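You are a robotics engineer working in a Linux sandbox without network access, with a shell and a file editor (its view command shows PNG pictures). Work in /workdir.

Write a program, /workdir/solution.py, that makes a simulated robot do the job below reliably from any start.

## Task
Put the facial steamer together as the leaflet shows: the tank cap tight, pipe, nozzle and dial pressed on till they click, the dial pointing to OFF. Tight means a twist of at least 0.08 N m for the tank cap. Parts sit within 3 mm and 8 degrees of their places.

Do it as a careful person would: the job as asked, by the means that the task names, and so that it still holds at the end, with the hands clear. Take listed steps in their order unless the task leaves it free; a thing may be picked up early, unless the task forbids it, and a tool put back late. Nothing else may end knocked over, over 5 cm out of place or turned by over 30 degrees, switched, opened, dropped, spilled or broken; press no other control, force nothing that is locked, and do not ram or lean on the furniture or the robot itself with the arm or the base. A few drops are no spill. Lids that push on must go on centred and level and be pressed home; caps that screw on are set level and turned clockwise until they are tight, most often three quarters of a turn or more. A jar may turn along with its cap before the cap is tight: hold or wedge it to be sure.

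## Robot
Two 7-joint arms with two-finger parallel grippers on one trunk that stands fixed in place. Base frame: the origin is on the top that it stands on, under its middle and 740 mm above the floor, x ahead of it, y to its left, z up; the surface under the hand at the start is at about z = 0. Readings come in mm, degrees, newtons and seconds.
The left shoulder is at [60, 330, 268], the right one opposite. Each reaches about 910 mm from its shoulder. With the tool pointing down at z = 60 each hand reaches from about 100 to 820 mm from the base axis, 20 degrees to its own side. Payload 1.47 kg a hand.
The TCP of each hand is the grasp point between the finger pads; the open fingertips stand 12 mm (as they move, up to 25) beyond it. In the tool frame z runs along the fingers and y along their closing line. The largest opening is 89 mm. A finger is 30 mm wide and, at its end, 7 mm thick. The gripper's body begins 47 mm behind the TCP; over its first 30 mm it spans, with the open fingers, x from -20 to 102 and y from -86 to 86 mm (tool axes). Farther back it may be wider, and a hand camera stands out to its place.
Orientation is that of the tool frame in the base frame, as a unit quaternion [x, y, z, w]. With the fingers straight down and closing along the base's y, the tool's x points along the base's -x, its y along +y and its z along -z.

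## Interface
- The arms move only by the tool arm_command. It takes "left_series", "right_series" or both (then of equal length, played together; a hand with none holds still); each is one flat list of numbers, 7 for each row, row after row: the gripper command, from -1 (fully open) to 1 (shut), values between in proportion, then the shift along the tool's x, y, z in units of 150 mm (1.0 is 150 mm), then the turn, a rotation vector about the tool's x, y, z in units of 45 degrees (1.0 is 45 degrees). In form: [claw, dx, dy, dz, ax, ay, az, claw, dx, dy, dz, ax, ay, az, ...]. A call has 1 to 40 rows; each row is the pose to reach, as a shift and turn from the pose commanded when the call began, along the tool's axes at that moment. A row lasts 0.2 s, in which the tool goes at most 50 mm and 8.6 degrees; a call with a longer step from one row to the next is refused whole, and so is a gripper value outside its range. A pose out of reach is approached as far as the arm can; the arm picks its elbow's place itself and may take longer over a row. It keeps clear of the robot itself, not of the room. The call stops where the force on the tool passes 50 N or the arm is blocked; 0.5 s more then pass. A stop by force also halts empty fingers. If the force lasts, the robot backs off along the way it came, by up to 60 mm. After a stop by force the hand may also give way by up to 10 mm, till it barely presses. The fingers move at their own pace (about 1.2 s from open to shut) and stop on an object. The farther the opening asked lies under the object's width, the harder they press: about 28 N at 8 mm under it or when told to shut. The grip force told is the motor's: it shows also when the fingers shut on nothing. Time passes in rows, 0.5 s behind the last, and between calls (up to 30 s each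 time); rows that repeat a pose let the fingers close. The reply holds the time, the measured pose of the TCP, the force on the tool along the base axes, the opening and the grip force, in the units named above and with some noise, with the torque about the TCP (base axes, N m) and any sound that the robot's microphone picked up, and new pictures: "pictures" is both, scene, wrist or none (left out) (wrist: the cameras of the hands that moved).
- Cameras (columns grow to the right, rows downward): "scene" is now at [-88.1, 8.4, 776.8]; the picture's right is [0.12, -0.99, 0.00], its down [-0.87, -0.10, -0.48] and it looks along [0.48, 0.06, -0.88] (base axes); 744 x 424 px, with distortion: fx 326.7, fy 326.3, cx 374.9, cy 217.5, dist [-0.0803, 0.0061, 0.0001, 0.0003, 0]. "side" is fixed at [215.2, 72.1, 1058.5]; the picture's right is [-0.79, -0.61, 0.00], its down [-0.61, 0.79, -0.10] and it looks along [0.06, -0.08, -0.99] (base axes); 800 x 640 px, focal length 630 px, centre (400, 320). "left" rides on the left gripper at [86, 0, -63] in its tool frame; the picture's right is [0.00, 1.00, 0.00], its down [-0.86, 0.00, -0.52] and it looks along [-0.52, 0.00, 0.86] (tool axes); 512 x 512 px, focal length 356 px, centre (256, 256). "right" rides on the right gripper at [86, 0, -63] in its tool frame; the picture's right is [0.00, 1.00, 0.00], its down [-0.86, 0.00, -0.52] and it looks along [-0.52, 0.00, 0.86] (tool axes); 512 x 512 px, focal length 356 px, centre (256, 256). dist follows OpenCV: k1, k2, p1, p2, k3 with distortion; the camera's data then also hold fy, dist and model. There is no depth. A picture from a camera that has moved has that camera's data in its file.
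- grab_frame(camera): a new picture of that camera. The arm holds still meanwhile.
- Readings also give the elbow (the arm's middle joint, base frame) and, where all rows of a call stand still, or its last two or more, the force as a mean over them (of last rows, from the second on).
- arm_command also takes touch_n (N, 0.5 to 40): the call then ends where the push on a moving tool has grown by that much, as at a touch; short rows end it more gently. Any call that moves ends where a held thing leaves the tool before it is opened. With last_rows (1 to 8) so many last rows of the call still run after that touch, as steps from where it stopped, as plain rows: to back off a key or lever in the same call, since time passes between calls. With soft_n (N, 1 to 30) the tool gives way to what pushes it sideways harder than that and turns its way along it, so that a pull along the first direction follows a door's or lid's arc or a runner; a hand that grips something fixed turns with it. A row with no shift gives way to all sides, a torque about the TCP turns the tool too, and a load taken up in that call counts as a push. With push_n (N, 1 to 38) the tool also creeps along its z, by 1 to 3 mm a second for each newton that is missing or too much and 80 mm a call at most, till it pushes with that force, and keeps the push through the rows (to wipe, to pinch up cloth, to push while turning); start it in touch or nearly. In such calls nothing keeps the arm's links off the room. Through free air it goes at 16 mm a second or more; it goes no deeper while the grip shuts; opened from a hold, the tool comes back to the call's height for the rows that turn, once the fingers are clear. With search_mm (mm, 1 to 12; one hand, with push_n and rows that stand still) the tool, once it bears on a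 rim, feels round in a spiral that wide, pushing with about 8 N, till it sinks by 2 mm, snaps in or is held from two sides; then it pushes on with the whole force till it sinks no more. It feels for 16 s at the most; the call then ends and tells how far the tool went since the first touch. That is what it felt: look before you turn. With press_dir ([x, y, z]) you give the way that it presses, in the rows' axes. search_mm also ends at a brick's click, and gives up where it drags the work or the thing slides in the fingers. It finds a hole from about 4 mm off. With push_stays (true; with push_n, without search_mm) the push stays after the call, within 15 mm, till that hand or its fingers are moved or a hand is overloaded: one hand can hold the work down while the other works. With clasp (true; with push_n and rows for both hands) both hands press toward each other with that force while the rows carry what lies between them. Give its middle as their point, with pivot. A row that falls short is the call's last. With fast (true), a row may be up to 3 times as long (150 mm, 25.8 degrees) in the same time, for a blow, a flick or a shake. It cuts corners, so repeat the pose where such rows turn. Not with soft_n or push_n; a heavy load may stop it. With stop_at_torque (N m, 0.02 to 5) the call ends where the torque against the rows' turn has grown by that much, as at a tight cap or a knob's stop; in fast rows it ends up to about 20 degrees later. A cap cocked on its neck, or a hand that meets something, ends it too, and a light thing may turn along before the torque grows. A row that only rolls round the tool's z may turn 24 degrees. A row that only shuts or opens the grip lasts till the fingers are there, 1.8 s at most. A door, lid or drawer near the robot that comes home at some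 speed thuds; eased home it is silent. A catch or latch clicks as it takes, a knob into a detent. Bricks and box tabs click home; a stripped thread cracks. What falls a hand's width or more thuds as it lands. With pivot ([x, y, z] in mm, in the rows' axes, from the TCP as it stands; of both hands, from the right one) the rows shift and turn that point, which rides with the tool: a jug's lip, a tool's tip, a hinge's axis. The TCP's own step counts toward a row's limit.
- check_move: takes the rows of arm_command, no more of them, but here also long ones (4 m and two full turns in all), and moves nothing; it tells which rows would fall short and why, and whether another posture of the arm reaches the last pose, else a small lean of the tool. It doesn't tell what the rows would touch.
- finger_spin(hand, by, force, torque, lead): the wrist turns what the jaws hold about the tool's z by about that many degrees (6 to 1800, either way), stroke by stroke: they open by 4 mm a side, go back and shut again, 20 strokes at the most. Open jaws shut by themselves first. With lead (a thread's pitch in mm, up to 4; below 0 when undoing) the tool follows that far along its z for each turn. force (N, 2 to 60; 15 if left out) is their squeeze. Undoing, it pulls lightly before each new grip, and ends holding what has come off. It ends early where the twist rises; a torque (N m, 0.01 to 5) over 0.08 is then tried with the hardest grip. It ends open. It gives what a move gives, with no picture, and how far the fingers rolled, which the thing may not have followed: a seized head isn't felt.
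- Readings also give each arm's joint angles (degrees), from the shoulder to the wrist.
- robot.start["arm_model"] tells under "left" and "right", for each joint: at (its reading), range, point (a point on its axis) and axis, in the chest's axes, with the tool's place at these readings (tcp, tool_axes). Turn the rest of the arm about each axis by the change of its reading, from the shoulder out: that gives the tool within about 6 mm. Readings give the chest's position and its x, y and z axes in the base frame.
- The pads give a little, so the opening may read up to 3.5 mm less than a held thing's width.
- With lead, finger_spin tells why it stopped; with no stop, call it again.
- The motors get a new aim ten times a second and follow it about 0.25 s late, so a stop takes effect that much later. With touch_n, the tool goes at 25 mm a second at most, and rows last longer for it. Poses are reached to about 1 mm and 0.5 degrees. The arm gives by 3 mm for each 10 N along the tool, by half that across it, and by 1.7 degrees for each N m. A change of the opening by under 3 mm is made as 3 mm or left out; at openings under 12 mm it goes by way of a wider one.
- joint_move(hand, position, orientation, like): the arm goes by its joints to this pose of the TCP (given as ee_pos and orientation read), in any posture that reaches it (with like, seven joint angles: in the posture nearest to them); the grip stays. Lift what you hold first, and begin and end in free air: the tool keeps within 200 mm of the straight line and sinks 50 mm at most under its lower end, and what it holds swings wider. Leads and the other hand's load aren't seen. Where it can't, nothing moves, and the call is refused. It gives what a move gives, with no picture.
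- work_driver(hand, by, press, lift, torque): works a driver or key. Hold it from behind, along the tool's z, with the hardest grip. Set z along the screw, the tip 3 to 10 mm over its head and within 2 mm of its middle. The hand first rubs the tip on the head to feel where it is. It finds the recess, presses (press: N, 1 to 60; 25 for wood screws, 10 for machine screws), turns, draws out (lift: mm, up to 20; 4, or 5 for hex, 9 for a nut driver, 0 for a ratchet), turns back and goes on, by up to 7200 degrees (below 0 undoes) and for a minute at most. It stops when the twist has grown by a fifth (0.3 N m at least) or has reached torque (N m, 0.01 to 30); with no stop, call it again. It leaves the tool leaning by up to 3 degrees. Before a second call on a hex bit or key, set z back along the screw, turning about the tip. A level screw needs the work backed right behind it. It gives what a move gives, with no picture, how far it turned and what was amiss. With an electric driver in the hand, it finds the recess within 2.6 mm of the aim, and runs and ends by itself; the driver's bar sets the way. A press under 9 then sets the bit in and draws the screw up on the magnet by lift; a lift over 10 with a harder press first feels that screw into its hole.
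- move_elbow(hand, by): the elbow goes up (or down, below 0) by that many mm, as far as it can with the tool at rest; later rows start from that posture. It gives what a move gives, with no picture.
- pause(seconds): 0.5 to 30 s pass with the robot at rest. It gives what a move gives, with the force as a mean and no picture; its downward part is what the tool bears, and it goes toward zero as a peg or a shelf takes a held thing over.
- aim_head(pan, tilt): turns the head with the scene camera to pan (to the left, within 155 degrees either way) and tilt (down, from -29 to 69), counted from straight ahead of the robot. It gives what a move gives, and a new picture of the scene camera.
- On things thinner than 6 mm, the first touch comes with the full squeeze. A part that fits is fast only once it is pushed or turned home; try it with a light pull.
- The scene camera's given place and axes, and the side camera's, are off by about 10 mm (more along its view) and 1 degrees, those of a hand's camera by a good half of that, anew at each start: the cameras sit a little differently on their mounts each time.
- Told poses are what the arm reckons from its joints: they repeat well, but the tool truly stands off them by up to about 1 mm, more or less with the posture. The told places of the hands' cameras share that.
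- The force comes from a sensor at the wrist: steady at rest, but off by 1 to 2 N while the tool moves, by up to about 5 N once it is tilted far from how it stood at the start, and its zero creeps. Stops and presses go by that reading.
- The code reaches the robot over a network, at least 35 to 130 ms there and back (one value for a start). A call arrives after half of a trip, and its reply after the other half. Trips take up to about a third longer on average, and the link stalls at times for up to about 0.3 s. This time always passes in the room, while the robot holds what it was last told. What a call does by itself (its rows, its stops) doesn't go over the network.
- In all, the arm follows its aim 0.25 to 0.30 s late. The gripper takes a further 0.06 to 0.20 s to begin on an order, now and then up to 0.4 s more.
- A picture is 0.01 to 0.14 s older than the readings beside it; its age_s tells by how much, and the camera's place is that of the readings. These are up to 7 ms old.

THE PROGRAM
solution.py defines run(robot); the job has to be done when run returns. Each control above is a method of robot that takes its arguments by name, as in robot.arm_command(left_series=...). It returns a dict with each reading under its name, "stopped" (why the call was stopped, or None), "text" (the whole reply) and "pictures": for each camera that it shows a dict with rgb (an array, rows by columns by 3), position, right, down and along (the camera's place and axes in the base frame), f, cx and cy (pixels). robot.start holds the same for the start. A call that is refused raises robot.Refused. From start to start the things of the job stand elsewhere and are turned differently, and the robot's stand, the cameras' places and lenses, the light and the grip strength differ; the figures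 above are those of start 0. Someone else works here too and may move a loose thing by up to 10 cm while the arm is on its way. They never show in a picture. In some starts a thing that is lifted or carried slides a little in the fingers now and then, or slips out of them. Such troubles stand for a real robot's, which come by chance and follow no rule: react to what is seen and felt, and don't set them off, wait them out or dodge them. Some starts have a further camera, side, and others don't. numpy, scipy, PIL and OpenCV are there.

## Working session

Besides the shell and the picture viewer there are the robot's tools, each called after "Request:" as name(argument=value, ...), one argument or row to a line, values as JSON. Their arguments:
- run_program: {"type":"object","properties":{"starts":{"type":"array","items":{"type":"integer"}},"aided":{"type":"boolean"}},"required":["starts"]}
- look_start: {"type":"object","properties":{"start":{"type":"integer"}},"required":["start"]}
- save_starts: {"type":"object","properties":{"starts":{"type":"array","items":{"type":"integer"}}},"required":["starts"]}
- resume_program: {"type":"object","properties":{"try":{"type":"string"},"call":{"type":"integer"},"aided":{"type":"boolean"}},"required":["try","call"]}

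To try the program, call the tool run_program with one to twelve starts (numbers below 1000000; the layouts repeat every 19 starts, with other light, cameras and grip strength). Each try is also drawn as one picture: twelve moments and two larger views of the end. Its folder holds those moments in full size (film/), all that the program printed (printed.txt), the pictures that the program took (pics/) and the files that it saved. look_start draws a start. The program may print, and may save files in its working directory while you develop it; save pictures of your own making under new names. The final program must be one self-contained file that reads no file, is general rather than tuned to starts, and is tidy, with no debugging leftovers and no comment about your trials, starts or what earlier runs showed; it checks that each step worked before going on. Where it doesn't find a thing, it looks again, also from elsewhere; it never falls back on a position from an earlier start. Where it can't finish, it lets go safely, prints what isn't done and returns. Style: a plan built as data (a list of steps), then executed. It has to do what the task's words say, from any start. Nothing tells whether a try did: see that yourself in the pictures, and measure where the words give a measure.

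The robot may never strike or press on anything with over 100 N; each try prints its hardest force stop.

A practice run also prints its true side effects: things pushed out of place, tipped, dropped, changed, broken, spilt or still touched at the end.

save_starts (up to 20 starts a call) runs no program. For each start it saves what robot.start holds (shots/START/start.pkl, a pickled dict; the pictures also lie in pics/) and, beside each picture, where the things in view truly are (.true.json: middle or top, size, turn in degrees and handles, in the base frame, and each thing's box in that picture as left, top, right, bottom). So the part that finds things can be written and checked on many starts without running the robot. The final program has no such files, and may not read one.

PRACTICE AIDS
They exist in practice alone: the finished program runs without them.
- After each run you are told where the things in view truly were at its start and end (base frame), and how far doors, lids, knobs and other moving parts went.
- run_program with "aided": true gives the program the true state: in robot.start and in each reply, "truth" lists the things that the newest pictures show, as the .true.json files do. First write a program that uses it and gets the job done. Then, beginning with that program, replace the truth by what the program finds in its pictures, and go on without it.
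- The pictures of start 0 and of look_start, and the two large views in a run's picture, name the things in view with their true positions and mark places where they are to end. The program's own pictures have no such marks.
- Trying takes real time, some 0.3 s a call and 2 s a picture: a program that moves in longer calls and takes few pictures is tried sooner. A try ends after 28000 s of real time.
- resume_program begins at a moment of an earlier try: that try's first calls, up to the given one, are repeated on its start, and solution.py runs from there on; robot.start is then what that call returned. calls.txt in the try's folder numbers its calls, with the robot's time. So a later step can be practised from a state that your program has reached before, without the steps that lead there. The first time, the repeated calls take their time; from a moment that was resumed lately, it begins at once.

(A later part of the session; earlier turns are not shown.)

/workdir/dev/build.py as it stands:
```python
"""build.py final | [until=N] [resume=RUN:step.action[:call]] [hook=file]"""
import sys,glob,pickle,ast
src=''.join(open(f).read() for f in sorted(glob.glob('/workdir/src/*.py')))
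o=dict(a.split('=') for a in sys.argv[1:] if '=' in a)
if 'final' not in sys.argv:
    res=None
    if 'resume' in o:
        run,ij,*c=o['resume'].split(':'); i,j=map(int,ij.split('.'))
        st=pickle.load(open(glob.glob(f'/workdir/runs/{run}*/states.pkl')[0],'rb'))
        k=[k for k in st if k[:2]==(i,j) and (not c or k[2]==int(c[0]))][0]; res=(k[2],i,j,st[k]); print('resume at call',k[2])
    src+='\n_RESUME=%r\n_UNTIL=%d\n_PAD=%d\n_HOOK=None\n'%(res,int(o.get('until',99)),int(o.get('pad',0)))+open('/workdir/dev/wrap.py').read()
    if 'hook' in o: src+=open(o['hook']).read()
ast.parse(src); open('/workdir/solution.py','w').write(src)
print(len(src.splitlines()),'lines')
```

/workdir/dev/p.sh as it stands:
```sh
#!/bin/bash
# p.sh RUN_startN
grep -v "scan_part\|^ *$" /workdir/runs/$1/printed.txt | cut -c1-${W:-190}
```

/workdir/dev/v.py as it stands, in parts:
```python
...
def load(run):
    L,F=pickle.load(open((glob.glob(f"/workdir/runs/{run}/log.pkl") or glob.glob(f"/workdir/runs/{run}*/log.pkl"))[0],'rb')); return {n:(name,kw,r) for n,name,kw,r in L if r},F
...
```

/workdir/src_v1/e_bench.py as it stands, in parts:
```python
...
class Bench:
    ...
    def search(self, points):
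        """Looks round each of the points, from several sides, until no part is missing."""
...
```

View /workdir/runs/046_start101/film.png

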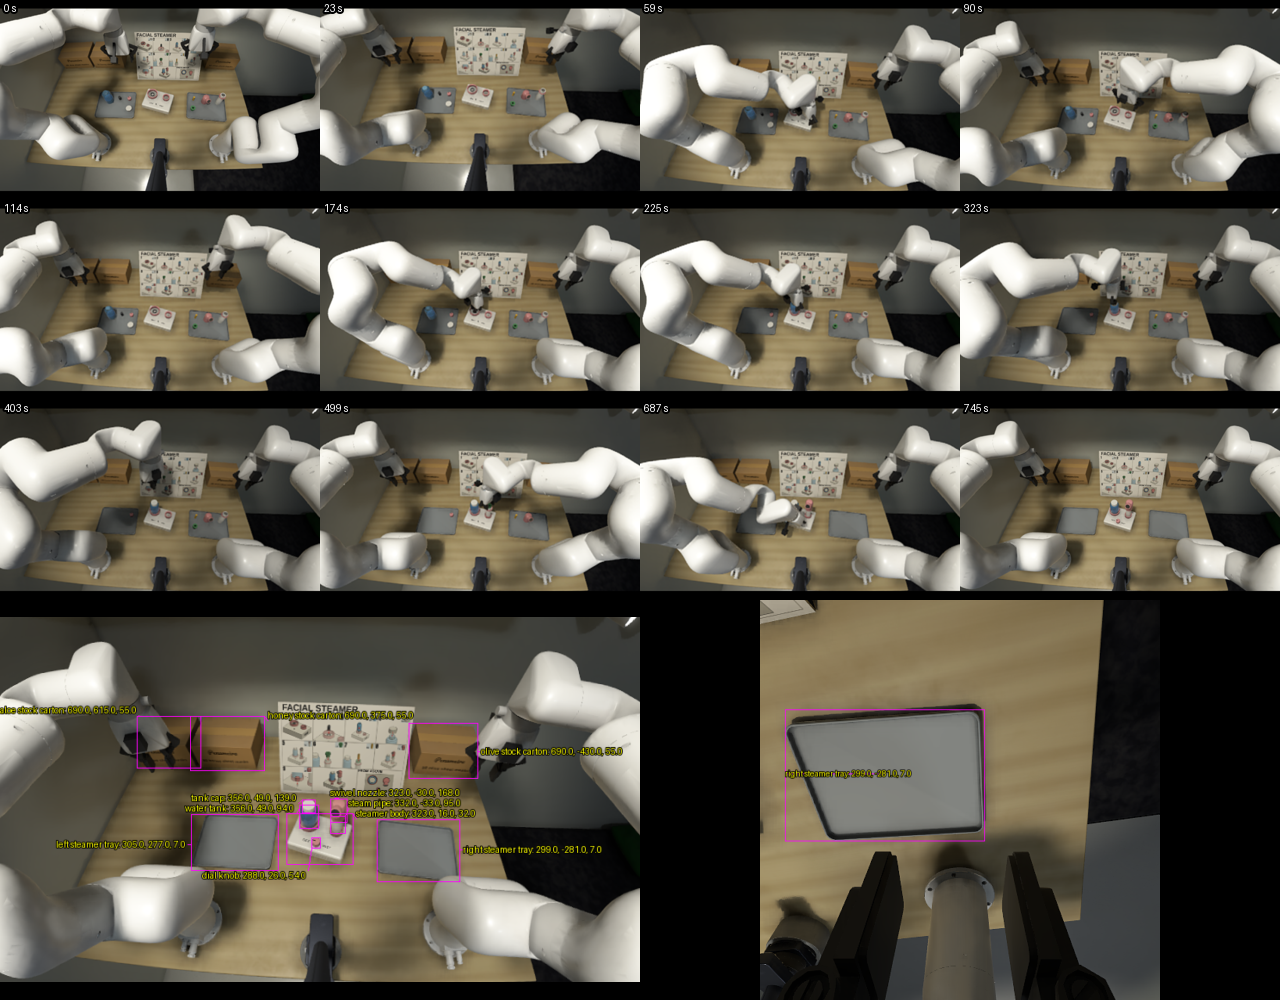

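```bash
cd /workdir && cp solution.py dev/final_046.py
cat dev/wrap.py | head -120; python dev/build.py pad=1
```

```text
# ---- DEV WRAPPER ----
import sys as _sys, pickle as _pk, time as _time, traceback as _tb
np.set_printoptions(precision=1, suppress=True, linewidth=220)
_NAMES={'steamer leaflet':LEAFLET,'steamer body':BODY,'charcoal filter':FILTER,'water tank':TANK,'tank cap':CAP,'steam pipe':PIPE,'aroma basket':BASKET,'aroma wick':WICK,'swivel nozzle':NOZZLE,'dial knob':DIAL}
_BY={t.name:t for t in _NAMES.values()}
_TRUTH={}; _LOG=[]; _FITS=[]; _STATES={}; _P=[None]
def _tpose(t):
    p=upright(t['centre'][0],t['centre'][1],t['foot_top_z'][0],t['yaw'])
    return p@pose((0,9,0)) if 'nozzle' in t['name'] else p
def _who(skip=2):
    f=_sys._getframe(skip); o=[]
    while f and f.f_code.co_name not in('run','_run'):
        n=f.f_code.co_name
        if not n.startswith(('_','<')) and n not in('play','call','carry_out','attempt') and [n]!=o[-1:]: o.append(n)
        f=f.f_back
    return '>'.join(reversed(o))
class _Proxy:
    def __init__(s,robot): s.r=robot; s.n=_RESUME[0] if _RESUME else 0; s.start=robot.start; s.Refused=robot.Refused; s.keep('start',{},robot.start); s.bench=None
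    def keep(s,name,kw,rep):
        for t in rep.get('truth') or []:
            if t['name'] in _NAMES: _TRUTH[_NAMES[t['name']]]=t
        r=dict(rep); r['pictures']={k:{**p,'rgb':cv2.imencode('.png',np.asarray(p['rgb']),[16,1])[1]} for k,p in (rep.get('pictures') or {}).items()}
        _LOG.append((s.n,name,kw,r))
    def __getattr__(s,name):
        def call(**kw):
            try: rep=getattr(s.r,name)(**kw)
            except s.Refused as e:
                print('   REFUSED',name,_who(),str(e)[:200]); _LOG.append((s.n,name,kw,None)); raise
            s.n+=1
            s.keep(name,kw,rep)
            if name=='check_move':
                if 'short' in rep['text']: print('   check',_who()[-40:],rep['text'][:130])
                elif not _STATES.get('okay'): _STATES['okay']=1; print('   check ok text:',rep['text'][:200])
                return rep
            side=next((k[:-7] for k in kw if k.endswith('_series')),kw.get('camera',kw.get('hand')))
            if side in('left','right'):
                T=pose(rep[side+'_ee_pos'],Rotation.from_quat(rep[side+'_orientation']).as_rotvec(degrees=True))
                extra=[l[:130] for l in rep['text'].split('\n') if not l.startswith(('left','right','chest','head','t:'))]
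                if kw.get('pictures'): print('%d LOOK %s %s %s'%(s.n,side[0],_who(),T[:3,3]))
                else: print('%d t%.0f %s %s %s yaw%.0f j7 %.0f F%s T%s w%.1f'%(s.n,rep['t'],side[0],_who(),T[:3,3],yaw_of(T),rep[side+'_joint angles'][6],np.array(rep.get(side+'_mean force',rep[side+'_force'])),rep[side+'_ft_torque'],rep[side+'_width']),{k:v for k,v in kw.items() if k in('push_n','search_mm')} or '',extra or '')
            else: print(s.n,name,kw)
            return rep
        return call
_refine=refine
def _err(th,p):
    if th not in _TRUTH: return ''
    t=_TRUTH[th]
    if t['tilt']>3: return 'mid err%s TILT%d/%d'%((apply(p,th.middle)-t['centre']),t['tilt'],tilt_of(p))
    g=_tpose(t); return 'err%s'%(p-g)[:3,3]+(' %.1f'%wrap(bearing(p[:,0])-bearing(g[:,0])) if th.period or th is DIAL else '')
def refine(views,model,guess,others,slack,reach=4.0,axes=ORIGIN):
    r=_refine(views,model,guess,others,slack,reach,axes)
    th=next((t for t in (*_NAMES.values(),TRAY,LEAFLET) if t.model is model),BODY if model[0][0] is BODY.model[0][0] else None)
    who=_who().split('>')[-3:]
    print('      fit %s %s %.2f/%.2f e%.0f at%s moved%s %s'%(th.name if th else 'stack','>'.join(who),r.support,r.shown,r.evidence,r.pose[:3,3],(r.pose-guess)[:3,3],_err(th,r.pose)))
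    _FITS.append((_P[0].n,th and th.name,who,[v.camera for v in views],guess,slack,reach,r.pose,r.support,r.shown,_TRUTH.get(th),_P[0].bench.hand.white))
    return r
_see_held=see_held
def see_held(h,view):
    a=h.carried(); ok=_see_held(h,view); b=h.carried()
    print('      held',h.load.part.name,'before',_err(h.load.part,a),'after',_err(h.load.part,b),'SLIDE %.1f'%(a-b)[2,3] if abs((a-b)[2,3])>.1 else '')
    _FITS.append((_P[0].n,h.load.part.name,['held'],[view.camera],a,None,None,b,0,0,_TRUTH.get(h.load.part),h.white))
    if not ok: print('   SWUNG %.0f'%angle_between(a,b))
    return ok
_pick=pick
def pick(bench,part,grip,girth,rest,room):
    t=bench.loose[part]@grip; h=bench.hand
    print('   PICK',part.name,h.side,'polar',h.polar(t),'stretch %.0f'%h.stretch(t),'leeway %.0f'%bench.leeway(t),'tilt %.0f->%.0f'%(tilt_of(bench.loose[part]),tilt_of(rest)),'purchase',purchase(part,grip),'room',room,'cpu %.0f'%_time.process_time())
    return _pick(bench,part,grip,girth,rest,room)
_solve=solve_mount
def solve_mount(shots,mount):
    m,b,s=_solve(shots,mount); d=inverse(mount)@m
    print('   MOUNT',d[:3,3],turn_of(d).round(2).tolist(),'support %.2f'%s,'body err',(b-_tpose(_TRUTH[BODY]))[:2,3] if BODY in _TRUTH else b[:2,3])
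    return m,b,s
_mark=read_mark
def read_mark(view,dial):
    m=_mark(view,dial)
    print('      mark',m if m is None else 'dial yaw %.1f'%bearing(m[:,0]),'true',_TRUTH.get(DIAL,{}).get('yaw'))
    return m
def _plain(v):
    if isinstance(v,Thing): return ('thing',v.name)
    if isinstance(v,Hand): return ('hand',v.side)
    if isinstance(v,Box): return ('box',[v.low.tolist(),v.high.tolist()])
    if isinstance(v,Load): return ('load',[_plain(x) for x in vars(v).values()])
    if isinstance(v,np.ndarray): return ('array',v.tolist())
    if isinstance(v,dict): return ('dict',[(_plain(k),_plain(x)) for k,x in v.items()])
    if isinstance(v,(list,set)): return (type(v).__name__,[_plain(x) for x in v])
    return ('raw',v.item() if isinstance(v,np.generic) else v)
def _unplain(v,b):
    k,x=v
    return {'thing':lambda:_BY[x],'hand':lambda:b.hands[x=='right'],'array':lambda:np.array(x),'dict':lambda:{_unplain(p,b):_unplain(q,b) for p,q in x},'list':lambda:[_unplain(p,b) for p in x],'set':lambda:{_unplain(p,b) for p in x},'raw':lambda:x,'box':lambda:Box(*x),'load':lambda:Load(*[_unplain(p,b) for p in x])}[k]()
def _state(b): return [{k:_plain(v) for k,v in vars(o).items() if k not in('robot','hands')} for o in (b,*b.hands)]
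def _restore(b,st):
    for o,d in zip((b,*b.hands),st):
        for k,v in d.items(): setattr(o,k,_unplain(v,b))
_init=Bench.__init__
def _init2(b,robot):
    _init(b,robot); robot.bench=b
    if _RESUME: _restore(b,_RESUME[3])
Bench.__init__=_init2
def _traced(i,j,f):
    def _g(bench,part):
        _STATES[i,j,_P[0].n]=_state(bench)
        print('== step %d.%d %s %s (call %d, cpu %.0f)'%(i,j,f.__name__,part.name,_P[0].n,_time.process_time()))
        if _TRUTH.get(part): print('      truth',_TRUTH[part]['centre'],_TRUTH[part]['yaw'],_TRUTH[part]['tilt'],_TRUTH[part]['foot_top_z'])
        return f(bench,part)
    return _g
PLAN[:]=[Step(s.aim,s.part,tuple(_traced(i,j,f) for j,f in enumerate(s.actions) if not _RESUME or (i,j)>=_RESUME[1:3])) for i,s in enumerate(PLAN) if (not _RESUME or i>=_RESUME[1]) and i<=_UNTIL]
_run=run
def run(robot):
    _P[0]=p=_Proxy(robot)
    try:
        if _HOOK: _HOOK(p)
        else: _run(p)
    except Exception: print(_tb.format_exc()[-1500:])
    finally:
        _pk.dump((_LOG,_FITS),open('log.pkl','wb')); _pk.dump(_STATES,open('states.pkl','wb'))
        print('END calls',p.n,'cpu %.0f'%_time.process_time())
        if _PAD: print(' '*2600)
2266 lines
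```

Request:
run_program(
  starts=[101],
  aided=true,
)

```text
start 101: the program ran to its end; ended at 803 s after 445 calls; force stops 0; side effects: none; picture: runs/047_start101/film.png
truly, at the start (base frame, mm): steamer body middle [323.0, 16.0, 32.0], turned -106.0 degrees; charcoal filter middle [345.0, 257.0, 19.0], turned -90.0 degrees; water tank middle [335.0, 322.0, 53.0], turned -90.0 degrees; aroma basket middle [277.0, -194.0, 18.0], turned -96.0 degrees; aroma wick middle [346.0, -206.0, 23.0], turned -96.0 degrees; tank cap middle [275.0, 192.0, 13.0], turned -90.0 degrees; steam pipe middle [326.0, -360.0, 54.0], turned -96.0 degrees; swivel nozzle middle [326.0, -277.0, 41.0], turned -76.0 degrees; dial knob middle [345.0, 197.0, 13.0], turned -150.0 degrees; steamer leaflet middle [598.0, -49.0, 133.0], turned -90.0 degrees; left steamer tray middle [305.0, 277.0, 7.0], turned -90.0 degrees; right steamer tray middle [299.0, -281.0, 7.0], turned -96.0 degrees; honey stock carton middle [690.0, 375.0, 55.0], turned -91.0 degrees; olive stock carton middle [690.0, -430.0, 55.0], turned -92.0 degrees
truly, at the end (base frame, mm): steamer body middle [323.0, 16.0, 32.0], turned -106.0 degrees; charcoal filter middle [357.0, 49.0, 60.0], turned -91.0 degrees; water tank middle [357.0, 49.0, 94.0], turned -108.0 degrees; aroma basket middle [332.0, -33.0, 141.0], turned -82.0 degrees; aroma wick middle [333.0, -33.0, 149.0], turned -81.0 degrees; tank cap middle [357.0, 49.0, 139.0], turned 128.0 degrees; steam pipe middle [332.0, -33.0, 95.0], turned -55.0 degrees; swivel nozzle middle [324.0, -31.0, 168.0], turned -106.0 degrees; dial knob middle [288.0, 26.0, 54.0], turned -107.0 degrees; right steamer tray middle [299.0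, -281.0, 7.0], turned -96.0 degrees; left steamer tray middle [305.0, 277.0, 7.0], turned -90.0 degrees; olive stock carton middle [690.0, -430.0, 55.0], turned -92.0 degrees; honey stock carton middle [690.0, 375.0, 55.0], turned -91.0 degrees; aloe stock carton middle [690.0, 615.0, 55.0], turned -88.0 degrees
                                                                                                                                                                                                                                                                                                                                                                                                                                                                                                                                                                                                                                                                                                                                                                                                                                                                                                                                                                                                                                                                                                                                                                                                                                                                                                                                                                                                                                                                                                                                                                                                                                                                                                                                                                                                                                                                                                                                                                                                                                                                                                                                                                     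                                                                                                                                                                                                                                                                                                                                                                                 
TROUBLES
 (228, 'the pipe left the fingers')
```

```bash
cd /workdir && cp dev/final_046.py solution.py && W=175 dev/p.sh 047_start101 | grep -v "fit \|check \|mark \|held " | grep -n "== step\|push\|snap\|click" | cut -c1-200 | tail -75; python - <<'EOF'
L=[l.split() for l in open('/workdir/runs/046_start101/calls.txt') if l[0].isdigit()]
p=0;o=[]
for l in L:
    t=float(l[1]); o.append('%s:%s%.1f'%(l[0],{'arm_command':'','check_move':'c'}.get(l[3],l[3][0].upper()),t-p)); p=t
print(' '.join(o[195:]))
EOF
ls runs/046_start101/pics | tr '\n' ' ' | cut -c1-3000
```

```text
53:== step 2.0 make_room body (call 61, cpu 53)
55:== step 3.0 set_on filter (call 62, cpu 54)
74:82 t168 l set_on>insert>push [357.3  48.9  92.7] yaw-226 j7 -2 F[-0.3 -0.3  4.1] T[0.06, -0.05, 0.01] w15.9 {'push_n': 6} 
75:83 t170 l set_on>insert>push [357.   49.   90.2] yaw-226 j7 -2 F[-0.7 -0.5 13.6] T[0.06, 0.01, 0.04] w15.9 {'push_n': 14} 
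78:== step 3.1 press_home filter (call 85, cpu 55)
84:91 t182 l press_home>push [356.7  49.4  99.1] yaw-226 j7 -2 F[-2.6  1.8  6.3] T[0.09, 0.08, 0.0] w0.0 {'push_n': 6} 
86:== step 4.0 set_on tank (call 92, cpu 56)
105:112 t216 l set_on>insert>push [356.3  49.8 132.7] yaw-226 j7 -5 F[-3.2  1.9  5.5] T[0.05, 0.01, 0.01] w51.6 {'push_n': 6} 
106:113 t218 l set_on>insert>push [355.3  50.5 121.8] yaw-226 j7 -5 F[-0.7 -0.1 -0.1] T[0.07, -0.07, 0.0] w50.8 {'push_n': 8.0} 
109:== step 4.1 press_home tank (call 115, cpu 58)
117:123 t233 l press_home>push [357.1  48.8 166.7] yaw-226 j7 -7 F[-1.3  0.3  5.8] T[0.03, -0.06, 0.01] w0.0 {'push_n': 6} 
119:== step 5.0 set_on cap (call 124, cpu 60)
141:147 t271 l set_on>insert>push [356.6  48.6 166.4] yaw-91 j7 125 F[-1.   0.9  4.8] T[0.07, 0.12, -0.01] w36.0 {'push_n': 6} 
142:148 t273 l set_on>insert>push [356.1  49.1 166.4] yaw-91 j7 125 F[0.4 0.6 7.7] T[0.08, 0.07, 0.01] w36.0 {'push_n': 8.0} 
143:150 t277 l set_on>turn_stroke>twist_clockwise [356.   49.1 164. ] yaw11 j7 -128 F[0.5 0.2 7.8] T[0.07, -0.05, 0.03] w36.0 {'push_n': 8.0} 
146:== step 5.1 screw_down cap (call 152, cpu 61)
153:159 t295 l screw_down>regrip_cap>push [356.5  48.4 163.6] yaw-91 j7 124 F[-2.4  2.   8.1] T[0.06, 0.0, 0.01] w35.1 {'push_n': 8.0} 
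154:161 t299 l screw_down>turn_stroke>twist_clockwise [357.   48.9 161.3] yaw12 j7 -128 F[-1.2  2.5  8.7] T[0.11, 0.1, 0.03] w35.1 {'push_n': 8.0} 
162:170 t317 l screw_down>regrip_cap>push [357.   48.3 161.7] yaw-92 j7 123 F[-2.9  1.8  8.3] T[0.13, 0.12, 0.0] w36.0 {'push_n': 8.0} 
163:172 t320 l screw_down>turn_stroke>twist_clockwise [357.   49.7 159.6] yaw12 j7 -128 F[-2.5  3.   8.2] T[0.24, 0.09, 0.09] w36.0 {'push_n': 8.0} 
172:182 t340 l screw_down>regrip_cap>push [356.6  49.4 160.2] yaw-91 j7 125 F[-1.6  1.4  7.7] T[0.02, 0.15, 0.0] w35.7 {'push_n': 8.0} 
173:184 t344 l screw_down>turn_stroke>twist_clockwise [357.   49.2 159.9] yaw12 j7 -128 F[-1.5  2.3  7.5] T[0.15, 0.0, 0.05] w35.7 {'push_n': 8.0} 
176:== step 5.2 tighten cap (call 186, cpu 62)
183:193 t360 l tighten>regrip_cap>push [356.4  49.  160.2] yaw-137 j7 80 F[-2.   1.3  7.7] T[0.08, 0.11, 0.01] w35.7 {'push_n': 8.0} 
184:194 t362 l tighten [356.   48.3 160.3] yaw-137 j7 81 F[-0.5  3.   8. ] T[0.16, 0.15, 0.01] w35.7 {'push_n': 8.0} 
185:195 t363 l tighten [354.8  47.2 160.5] yaw-136 j7 83 F[-0.7  3.7  8.2] T[0.17, 0.18, -0.01] w35.7 {'push_n': 8.0} 
186:196 t365 l tighten [353.6  45.4 160.6] yaw-136 j7 85 F[0.2 4.  8.1] T[0.21, 0.09, 0.0] w35.7 {'push_n': 8.0} 
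187:197 t366 l tighten [352.8  44.3 161. ] yaw-136 j7 86 F[0.1 3.6 8.1] T[0.2, 0.08, 0.0] w35.7 {'push_n': 8.0} 
188:198 t368 l tighten [351.8  43.  161.3] yaw-136 j7 88 F[0.2 3.6 8.6] T[0.2, 0.1, 0.0] w35.7 {'push_n': 8.0} 
189:199 t369 l tighten [350.   41.4 161.7] yaw-136 j7 89 F[0.5 3.2 8.2] T[0.17, 0.02, 0.01] w35.7 {'push_n': 8.0} 
190:200 t370 l tighten [348.7  40.1 161.8] yaw-136 j7 90 F[1.1 3.9 8.2] T[0.21, 0.06, 0.0] w35.7 {'push_n': 8.0} 
191:201 t372 l tighten [348.   39.2 161.7] yaw-136 j7 92 F[2.  5.1 8.4] T[0.24, 0.02, -0.04] w35.7 {'push_n': 8.0} 
192:202 t373 l tighten>twist_clockwise [347.5  38.8 161.4] yaw-145 j7 84 F[0.5 4.3 9.2] T[0.21, 0.05, 0.11] w35.1 {'push_n': 8.0} 
193:203 t375 l tighten>twist_clockwise [347.2  38.5 161.3] yaw-154 j7 75 F[0.8 3.6 8.4] T[0.23, 0.1, 0.2] w35.1 {'push_n': 8.0} 
197:== step 5.3 press_home cap (call 206, cpu 62)
205:214 t389 l press_home>push [356.9  48.5 171.3] yaw-152 j7 65 F[-1.2  0.8  5.6] T[0.02, 0.08, 0.01] w0.0 {'push_n': 6} 
207:== step 6.0 set_on pipe (call 215, cpu 63)
221:Trying to click the pipe into its socket: the pipe left the fingers.
224:== step 6.0 set_on pipe (call 230, cpu 64)
257:268 t488 r set_on>insert>push [332.8 -32.7 158.2] yaw-136 j7 0 F[-1.3 -0.9  4.8] T[0.07, -0.1, 0.0] w29.6 {'push_n': 6} 
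258:269 t490 r set_on>insert>push [332.8 -32.9 158.2] yaw-136 j7 0 F[-1.2 -0.4  7.2] T[0.06, -0.06, -0.01] w29.6 {'push_n': 8.0} 
261:== step 6.1 press_home pipe (call 271, cpu 78)
268:278 t503 r press_home>push [332.7 -33.5 171.8] yaw-136 j7 -0 F[-1.3 -0.8  5.7] T[0.0, -0.09, -0.01] w13.6 {'push_n': 6} 
269:279 t505 r press_home>push [332.8 -33.2 171.6] yaw-136 j7 -0 F[-1.6 -1.5 12.9] T[-0.04, -0.06, 0.01] w13.6 {'push_n': 13} 
270:280 t507 r press_home>push [331.9 -33.8 170.6] yaw-136 j7 -0 F[-2.4 -2.6 19.2] T[-0.13, -0.08, 0.0] w13.6 {'push_n': 20} ['heard: snap']
272:== step 7.0 set_on basket (call 281, cpu 78)
290:300 t541 r set_on>insert>push [333.1 -32.4 171.8] yaw-136 j7 0 F[-1.5 -2.1  5.7] T[-0.02, -0.05, 0.03] w28.7 {'push_n': 6} 
291:301 t543 r set_on>insert>push [333.  -32.7 171.8] yaw-136 j7 0 F[-1.6 -0.8  8.2] T[0.02, -0.11, 0.01] w28.7 {'push_n': 8.0} 
294:== step 7.1 press_home basket (call 303, cpu 80)
301:310 t556 r press_home>push [332.6 -33.  179.6] yaw-136 j7 -0 F[-1.1 -2.3  5.7] T[-0.05, -0.06, 0.02] w0.0 {'push_n': 6} 
303:== step 8.0 set_on wick (call 311, cpu 81)
323:332 t592 r set_on>insert>push [333.1 -32.7 183.3] yaw-137 j7 -0 F[-1.3 -0.8  5.5] T[0.0, -0.1, 0.01] w11.6 {'push_n': 6} 
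324:333 t594 r set_on>insert>push [333.  -32.9 183.4] yaw-137 j7 -0 F[0.2 0.6 7.5] T[0.02, -0.1, -0.01] w11.6 {'push_n': 8.0} 
327:== step 8.1 press_home wick (call 335, cpu 83)
335:343 t608 r press_home>push [333.  -32.8 191.6] yaw-137 j7 -0 F[-1.3 -1.3  5.6] T[0.0, -0.1, 0.0] w0.0 {'push_n': 6} 
337:== step 9.0 set_on nozzle (call 344, cpu 83)
356:364 t646 r set_on>insert>push [332.8 -33.  189.1] yaw-197 j7 57 F[-2.6 -1.7  5.1] T[-0.1, 0.02, 0.0] w40.0 {'push_n': 6} 
357:365 t648 r set_on>insert>push [332.5 -33.4 185.8] yaw-197 j7 57 F[-2.3 -0.9 12.3] T[-0.01, -0.01, 0.0] w40.0 {'push_n': 14} 
360:== step 9.1 check_aim nozzle (call 367, cpu 85)
365:== step 9.2 press_home nozzle (call 371, cpu 88)
372:378 t669 r press_home>push [343.2 -35.2 226.6] yaw-196 j7 60 F[-1.3 -0.9  5.6] T[-0.02, -0.04, 0.01] w0.0 {'push_n': 6} 
373:379 t671 r press_home>push [342.  -35.8 226.3] yaw-196 j7 60 F[-0.8 -0.4 13. ] T[0.01, 0.05, 0.02] w0.0 {'push_n': 13} 
374:380 t673 r press_home>push [341.2 -36.6 225.7] yaw-196 j7 59 F[-1.1  0.  19.8] T[0.1, 0.05, 0.0] w0.0 {'push_n': 20} 
375:381 t676 r press_home>push [342.1 -36.3 221.3] yaw-196 j7 60 F[ 0.6 -1.  24.1] T[0.09, 0.12, 0.02] w0.0 {'push_n': 26} ['heard: snap']
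378:== step 10.0 set_on dial (call 383, cpu 89)
404:410 t736 l set_on>insert>push [285.2  26.7  87.6] yaw-31 j7 -119 F[-0.7  3.   6.1] T[0.08, 0.17, 0.0] w23.5 {'push_n': 6} 
407:413 t741 l set_on>insert>push [285.7  27.2  86.3] yaw-31 j7 -121 F[-0.7  2.8  6.4] T[0.11, 0.17, 0.01] w23.5 {'push_n': 6} 
410:416 t745 l set_on>insert>push [285.9  26.6  86.3] yaw-31 j7 -119 F[-0.6  2.8  5.9] T[0.04, 0.15, -0.01] w23.5 {'push_n': 6} 
413:419 t751 l set_on>insert>push [284.9  27.5  78.5] yaw-31 j7 -115 F[-2.2  2.7  6.4] T[0.0, 0.16, 0.0] w23.5 {'push_n': 6} 
414:420 t753 l set_on>insert>push [284.8  27.6  78.1] yaw-31 j7 -113 F[-1.   1.9  7.8] T[-0.04, 0.08, 0.01] w23.5 {'push_n': 8.0} 
417:== step 10.1 check_aim dial (call 422, cpu 92)
424:== step 10.2 press_home dial (call 428, cpu 93)
432:436 t784 l press_home>push [288.5  26.5  90.5] yaw-31 j7 -87 F[-1.2  2.1  6.6] T[0.1, 0.23, -0.02] w0.0 {'push_n': 6} ['heard: snap']
434:== step 11.0 check_aim dial (call 437, cpu 94)
440:== step 12.0 park_both body (call 442, cpu 94)
196:1.4 197:1.4 198:1.5 199:1.4 200:1.5 201:1.4 202:1.4 203:1.5 204:1.4 205:1.5 206:1.0 207:0.9 208:c0.6 209:2.1 210:1.0 211:0.8 212:2.6 213:2.0 214:1.1 215:1.4 216:M1.2 217:3.0 218:P1.2 219:c1.2 220:c0.1 221:1.5 222:0.8 223:3.5 224:0.8 225:2.0 226:2.0 227:1.3 228:c0.1 229:1.7 230:3.0 231:0.8 232:1.3 233:4.9 234:0.8 235:1.3 236:4.4 237:2.0 238:2.0 239:2.1 240:1.0 241:0.9 242:c0.6 243:1.6 244:1.1 245:1.0 246:2.5 247:2.0 248:2.1 249:2.0 250:1.1 251:c0.8 252:c0.1 253:1.1 254:1.8 255:0.9 256:1.1 257:6.3 258:0.8 259:2.0 260:1.9 261:1.2 262:c0.2 263:1.6 264:2.0 265:0.8 266:1.8 267:0.8 268:1.4 269:4.8 270:2.0 271:2.1 272:1.8 273:1.0 274:0.9 275:c0.7 276:1.9 277:1.2 278:1.1 279:2.6 280:2.0 281:1.1 282:c0.8 283:c0.1 284:1.0 285:1.9 286:0.8 287:1.1 288:6.1 289:0.8 290:1.9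 291:1.9 292:1.2 293:c0.1 294:1.9 295:1.8 296:0.9 297:1.5 298:0.8 299:1.4 300:5.7 301:2.0 302:2.0 303:1.9 304:1.0 305:0.9 306:c0.6 307:1.6 308:1.0 309:1.1 310:2.6 311:2.0 312:1.1 313:c0.3 314:c0.1 315:1.6 316:2.4 317:0.8 318:1.1 319:5.3 320:0.8 321:1.1 322:3.4 323:1.9 324:1.2 325:c0.2 326:1.8 327:2.4 328:0.9 329:1.5 330:1.4 331:0.8 332:1.6 333:5.9 334:2.0 335:2.0 336:2.1 337:1.4 338:c0.2 339:1.0 340:1.1 341:0.8 342:2.8 343:c0.6 344:2.2 345:1.2 346:2.5 347:3.0 348:2.0 349:2.1 350:2.0 351:2.0 352:1.1 353:1.0 354:1.2 355:3.1 356:P1.1 357:c0.7 358:c0.2 359:3.6 360:0.8 361:1.1 362:8.5 363:0.8 364:1.1 365:2.0 366:2.3 367:1.2 368:c0.2 369:2.0 370:4.7 371:4.6 372:0.8 373:0.9 374:7.6 375:0.8 376:2.8 377:2.0 378:2.1 379:1.0 380:2.6 381:2.0 382:2.0 383:2.1 384:1.0 385:c0.4 386:1.7 387:1.4 388:4.2 389:0.9 390:1.1 391:c0.6 392:1.4 393:1.7 394:1.2 395:7.1 396:2.3 397:2.8 398:1.0 399:1.0 400:c0.4 401:1.7 402:1.6 403:4.2 404:0.9 405:1.9 406:4.6 407:2.7
000_left.json 000_left.png 000_right.json 000_right.png 000_scene.json 000_scene.png 000_side.json 000_side.png 001_scene.json 001_scene.png 012_scene.json 012_scene.png 015_left.json 015_left.png 020_left.json 020_left.png 026_left.json 026_left.png 030_left.json 030_left.png 033_left.json 033_left.png 041_right.json 041_right.png 045_right.json 045_right.png 051_right.json 051_right.png 055_right.json 055_right.png 058_right.json 058_right.png 063_right.json 063_right.png 067_right.json 067_right.png 075_left.json 075_left.png 079_left.json 079_left.png 085_left.json 085_left.png 089_left.json 089_left.png 098_left.json 098_left.png 100_left.json 100_left.png 108_left.json 108_left.png 121_left.json 121_left.png 124_left.json 124_left.png 132_left.json 132_left.png 134_left.json 134_left.png 142_left.json 142_left.png 155_left.json 155_left.png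 159_left.json 159_left.png 170_left.json 170_left.png 173_left.json 173_left.png 183_left.json 183_left.png 195_left.json 195_left.png 207_left.json 207_left.png 219_left.json 219_left.png 242_left.json 242_left.png 258_right.json 258_right.png 260_right.json 260_right.png 268_right.json 268_right.png 271_right.json 271_right.png 278_right.json 278_right.png 293_right.json 293_right.png 297_right.json 297_right.png 304_right.json 304_right.png 306_right.json 306_right.png 314_right.json 314_right.png 326_right.json 326_right.png 329_right.json 329_right.png 337_right.json 337_right.png 339_right.json 339_right.png 346_right.json 346_right.png 359_right.json 359_right.png 362_right.json 362_right.png 371_right.json 371_right.png 374_right.json 374_right.png 384_right.json 384_right.png 385_right.json 385_right.png 404_left.json 404_left.png 408_left.json 408_left.png 418_left.json 418_left.png 420_left.json 420_left.png 435_left.json 435_left.png 436_left.json 436_left.png 451_left.json 451_left.png 
```

```bash
cd /workdir && cat > solution.py <<'EOF'
def run(robot):
    print(robot.start["text"])
EOF
```

```text
(no output)
```

Request:
resume_program(
  try="046_start101",
  call=397,
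)

```text
start 101: the program ran to its end; ended at 725 s after 0 calls; force stops 1, the hardest at 72 N; side effects: none; picture: runs/048_start101/film.png
truly, at the start (base frame, mm): steamer body middle [323.0, 16.0, 32.0], turned -106.0 degrees; charcoal filter middle [345.0, 257.0, 19.0], turned -90.0 degrees; water tank middle [335.0, 322.0, 53.0], turned -90.0 degrees; aroma basket middle [277.0, -194.0, 18.0], turned -96.0 degrees; aroma wick middle [346.0, -206.0, 23.0], turned -96.0 degrees; tank cap middle [275.0, 192.0, 13.0], turned -90.0 degrees; steam pipe middle [326.0, -360.0, 54.0], turned -96.0 degrees; swivel nozzle middle [326.0, -277.0, 41.0], turned -76.0 degrees; dial knob middle [345.0, 197.0, 13.0], turned -150.0 degrees; steamer leaflet middle [598.0, -49.0, 133.0], turned -90.0 degrees; left steamer tray middle [305.0, 277.0, 7.0], turned -90.0 degrees; right steamer tray middle [299.0, -281.0, 7.0], turned -96.0 degrees; honey stock carton middle [690.0, 375.0, 55.0], turned -91.0 degrees; olive stock carton middle [690.0, -430.0, 55.0], turned -92.0 degrees
truly, at the end (base frame, mm): steamer body middle [323.0, 16.0, 32.0], turned -106.0 degrees; charcoal filter middle [356.0, 50.0, 60.0], turned -91.0 degrees; water tank middle [356.0, 49.0, 94.0], turned -94.0 degrees; aroma basket middle [332.0, -33.0, 141.0], turned -86.0 degrees; aroma wick middle [332.0, -33.0, 149.0], turned -82.0 degrees; tank cap middle [356.0, 49.0, 139.0], turned 131.0 degrees; steam pipe middle [332.0, -33.0, 95.0], turned -52.0 degrees; swivel nozzle middle [323.0, -30.0, 168.0], turned -106.0 degrees; dial knob middle [288.0, 26.0, 54.0], turned -107.0 degrees; left steamer tray middle [305.0, 277.0, 7.0], turned -90.0 degrees;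 steamer leaflet middle [598.0, -49.0, 133.0], turned -90.0 degrees; right steamer tray middle [299.0, -281.0, 7.0], turned -96.0 degrees; olive stock carton middle [690.0, -430.0, 55.0], turned -92.0 degrees
t: 724.7
left_ee_pos: [287.8, 25.5, 90.5]
left_orientation: [0.262, 0.93, -0.068, 0.248]
left_force: [1.9, -0.4, 0.9]
left_mean force: [-3.73, 4.78, 12.17]
left_ft_torque: [-0.09, 0.08, -0.03]
left_width: 0.0
left_finger_force: 22.6
left_joint angles: [1.6, -14.4, 46.3, 162.3, -61.2, -1.4, -100.2]
left_elbow: [21.0, 293.1, 560.9]
right_ee_pos: [375.4, -384.4, 294.1]
right_orientation: [0.996, -0.087, 0.002, -0.001]
right_force: [-0.9, 0.0, -0.6]
right_mean force: [-1.04, 0.01, -0.47]
right_ft_torque: [0.01, -0.16, -0.01]
right_width: 40.0
right_finger_force: 0.0
right_joint angles: [-2.9, -31.5, -5.5, 134.9, -2.8, 76.3, 3.0]
right_elbow: [-49.1, -329.0, 544.8]
left joints allow a turn about the tool's z of: [80.0, -230.0]
chest position: [-0.1, -0.0, 268.0]
chest axes: [[1.0, 0.0, -0.0001], [0.0, 1.0, 0.0], [0.0001, 0.0, 1.0]]
head pan, tilt: [1.7, 55.1]
stops so far: 1, the hardest at 72 N
stopped in row 7 (left hand): the force on the tool passed its limit at 72 N (the readings are from after the stop); the commanded pose is now the measured one
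```

```bash
cd /workdir && cp dev/final_046.py solution.py && wc -l solution.py
```

```text
2136 solution.py
```

```bash
cd /workdir && cat > dev/t40.py <<'EOF'
import pickle,glob,re,sys
import numpy as np
rows=[];allp=[]
for f in sorted(glob.glob('/workdir/runs/0[2-9]*/log.pkl')):
    run=f.split('/')[-2]
    if int(run[:3])<int(sys.argv[1]): continue
    try: L=pickle.load(open(f,'rb'))[0]
    except Exception as e: print(run,'unreadable',e); continue
    prev=None
    for n,name,kw,r in L:
        if r is None: continue
        side=next((k[:-7] for k in kw if k.endswith('_series')),None)
        if name=='arm_command' and side:
            t=r['text']; j=r[side+'_joint angles']; pj=prev[side+'_joint angles'] if prev else j
            heard=[l for l in t.split('\n') if l.startswith('heard')]
            m=re.search(r'passed its limit at (\d+) N',t)
            if 'push_n' in kw: allp.append((run,n,kw['push_n'],r[side+'_ee_pos'][2],r[side+'_width'],j[5],j[3],bool(heard),int(m.group(1)) if m else 0,np.abs(np.array(j)-pj).max()))
            if m or 'blocked' in (r.get('stopped') or ''):
                print(run,n,side[0],'push',kw.get('push_n'),'z',r[side+'_ee_pos'][2],'w',r[side+'_width'],'F',m and m.group(1),heard,'j',j,'dj',np.round(np.array(j)-pj,0).tolist(),(r.get('stopped') or '')[:22])
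        if name!='check_move' and 'left_joint angles' in r: prev=r
pickle.dump(allp,open('/workdir/dev/allp.pkl','wb'))
print(len(allp),'pushes')
EOF
time python dev/t40.py 23 | cut -c1-260
```

```text
023_start11 35 r push None z 291.6 w 88.8 F None [] j [33.5, 12.0, 37.2, 94.5, -4.7, 75.4, 6.7] dj [0.0, 0.0, 0.0, -0.0, 0.0, 0.0, -0.0] stopped in row 2 (left
023_start11 84 r push None z 285.8 w 65.6 F 56 [] j [13.4, 30.2, 67.8, 86.0, -23.5, 84.8, -1.9] dj [-7.0, 0.0, 5.0, 4.0, 3.0, 1.0, -18.0] stopped in row 6 (left
023_start11 88 r push None z 217.7 w 49.6 F None [] j [-44.0, 21.7, 115.4, 127.1, -19.4, 64.7, 10.3] dj [-57.0, -8.0, 48.0, 41.0, 4.0, -20.0, 12.0] stopped in row 6 (left
023_start12 37 r push None z 289.0 w 88.8 F 51 [] j [41.9, 25.1, 35.1, 78.8, -11.1, 78.6, 10.6] dj [1.0, 0.0, -0.0, -0.0, -2.0, 1.0, 0.0] stopped in row 3 (righ
023_start12 40 r push None z 266.8 w 28.3 F 67 [] j [36.4, 22.7, 37.2, 85.3, -10.9, 79.2, -8.4] dj [-6.0, -2.0, 2.0, 6.0, 0.0, 1.0, -19.0] stopped in row 4 (left
023_start18 37 r push None z 291.1 w 89.0 F 50 [] j [38.3, 21.0, 35.9, 84.0, -8.9, 77.4, 10.0] dj [0.0, 1.0, 0.0, -1.0, -0.0, 1.0, -0.0] stopped in row 3 (righ
023_start7 76 l push None z 291.7 w 28.9 F 78 [] j [34.2, 28.3, -33.3, 73.6, 14.4, 79.8, 38.9] dj [-15.0, 40.0, -15.0, -44.0, 18.0, 6.0, 36.0] stopped in row 11 (lef
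023_start8 137 l push None z 203.7 w 49.1 F 67 [] j [118.4, -54.0, -126.4, 56.6, -42.4, 83.4, 15.9] dj [68.0, -7.0, -91.0, -80.0, -17.0, -2.0, -30.0] stopped in row 17 (lef
024_start0 379 l push None z 291.1 w 70.1 F 62 [] j [-49.4, 12.4, 11.9, 91.7, -3.2, 74.8, 0.8] dj [-10.0, 46.0, -7.0, -43.0, -14.0, -3.0, 11.0] stopped in row 11 (lef
024_start0 382 l push None z 291.9 w 70.1 F 77 [] j [-47.1, 14.4, 11.8, 89.5, -4.9, 73.3, 6.1] dj [2.0, 2.0, -0.0, -2.0, -2.0, -2.0, 5.0] stopped in row 3 (left
024_start0 385 l push None z 288.9 w 70.1 F 63 [] j [-45.3, 14.1, 11.2, 90.8, -5.8, 70.3, 12.3] dj [2.0, -1.0, -1.0, 2.0, -1.0, -4.0, 6.0] stopped in row 3 (left
024_start0 388 l push None z 283.9 w 70.1 F 69 [] j [-41.1, 15.1, 9.3, 90.5, -9.0, 68.7, 25.2] dj [4.0, 0.0, -2.0, 1.0, -4.0, -3.0, 13.0] stopped in row 4 (left
024_start0 391 l push None z 281.7 w 70.1 F 68 [] j [-37.6, 16.8, 7.4, 88.9, -11.3, 68.2, 37.3] dj [4.0, 1.0, -2.0, -0.0, -3.0, -2.0, 12.0] stopped in row 4 (left
024_start11 1078 r push None z 305.0 w 71.6 F 64 [] j [149.7, 46.2, -118.4, 116.0, 36.4, 89.3, -18.0] dj [3.0, -27.0, 16.0, -17.0, -9.0, -18.0, -67.0] stopped in row 15 (rig
024_start11 1086 r push None z 306.2 w 73.6 F 73 [] j [124.1, 34.5, -93.2, 97.2, 35.0, 84.0, -24.2] dj [2.0, -1.0, -4.0, 2.0, -0.0, -1.0, 1.0] stopped in row 3 (righ
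031_start7 415 l push 20 z 90.6 w 0.0 F 52 ['heard: snap'] j [36.1, -29.7, 19.5, 179.8, -44.3, -0.4, -117.0] dj [0.0, -0.0, -0.0, 0.0, -1.0, 0.0, 0.0] stopped in row 7 (left
031_start9 392 r push 32 z 221.9 w 0.0 F 50 ['heard: snap'] j [-120.0, 63.9, 157.0, 161.3, -27.8, 76.4, 60.9] dj [0.0, 0.0, -0.0, 0.0, -0.0, -0.0, 0.0] stopped in row 3 (righ
041_start62 440 l push 13 z 92.3 w 0.0 F None [] j [42.1, -33.7, 26.7, 179.9, -29.6, 7.9, -112.2] dj [0.0, 0.0, -0.0, -0.0, 0.0, 0.0, 0.0] stopped in row 2 (left
041_start62 441 l push 20 z 92.4 w 0.0 F None [] j [42.1, -33.6, 26.6, 179.9, -29.8, 8.0, -112.1] dj [0.0, 0.0, -0.0, 0.0, -0.0, 0.0, 0.0] stopped in row 2 (left
041_start62 442 l push 26 z 92.4 w 0.0 F None [] j [42.2, -33.7, 26.5, 179.9, -29.8, 8.0, -112.1] dj [0.0, -0.0, -0.0, 0.0, 0.0, 0.0, 0.0] stopped in row 2 (left
041_start62 443 l push 32 z 92.3 w 0.0 F None [] j [42.1, -33.6, 26.5, 179.8, -30.0, 8.0, -112.0] dj [-0.0, 0.0, 0.0, -0.0, -0.0, 0.0, 0.0] stopped in row 2 (left
041_start62 444 l push 38 z 92.4 w 0.0 F None [] j [42.1, -33.7, 26.5, 179.9, -30.1, 7.9, -111.9] dj [0.0, -0.0, 0.0, 0.0, -0.0, -0.0, 0.0] stopped in row 2 (left
041_start64 405 l push 20 z 92.5 w 0.0 F None [] j [35.1, -30.6, 24.9, 180.9, -31.2, -1.9, -125.4] dj [0.0, -0.0, -0.0, 0.0, -0.0, 0.0, 0.0] stopped in row 1 (left
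041_start64 406 l push 26 z 92.5 w 0.0 F None [] j [34.8, -30.5, 25.0, 180.8, -31.5, -1.9, -125.3] dj [-0.0, 0.0, 0.0, -0.0, -0.0, 0.0, 0.0] stopped in row 2 (left
041_start64 407 l push 32 z 91.4 w 0.0 F 58 ['heard: snap'] j [33.7, -29.3, 21.3, 179.2, -46.7, -1.6, -114.7] dj [-1.0, 1.0, -4.0, -2.0, -15.0, 0.0, 11.0] stopped in row 3 (left
043_start62 442 l push 26 z 92.3 w 0.0 F None [] j [42.5, -34.0, 24.8, 180.2, -34.8, 7.6, -108.4] dj [0.0, -0.0, -0.0, 0.0, 0.0, 0.0, 0.0] stopped in row 1 (left
3812 pushes
real	0m8.235s
user	0m5.396s
sys	0m1.974s
```

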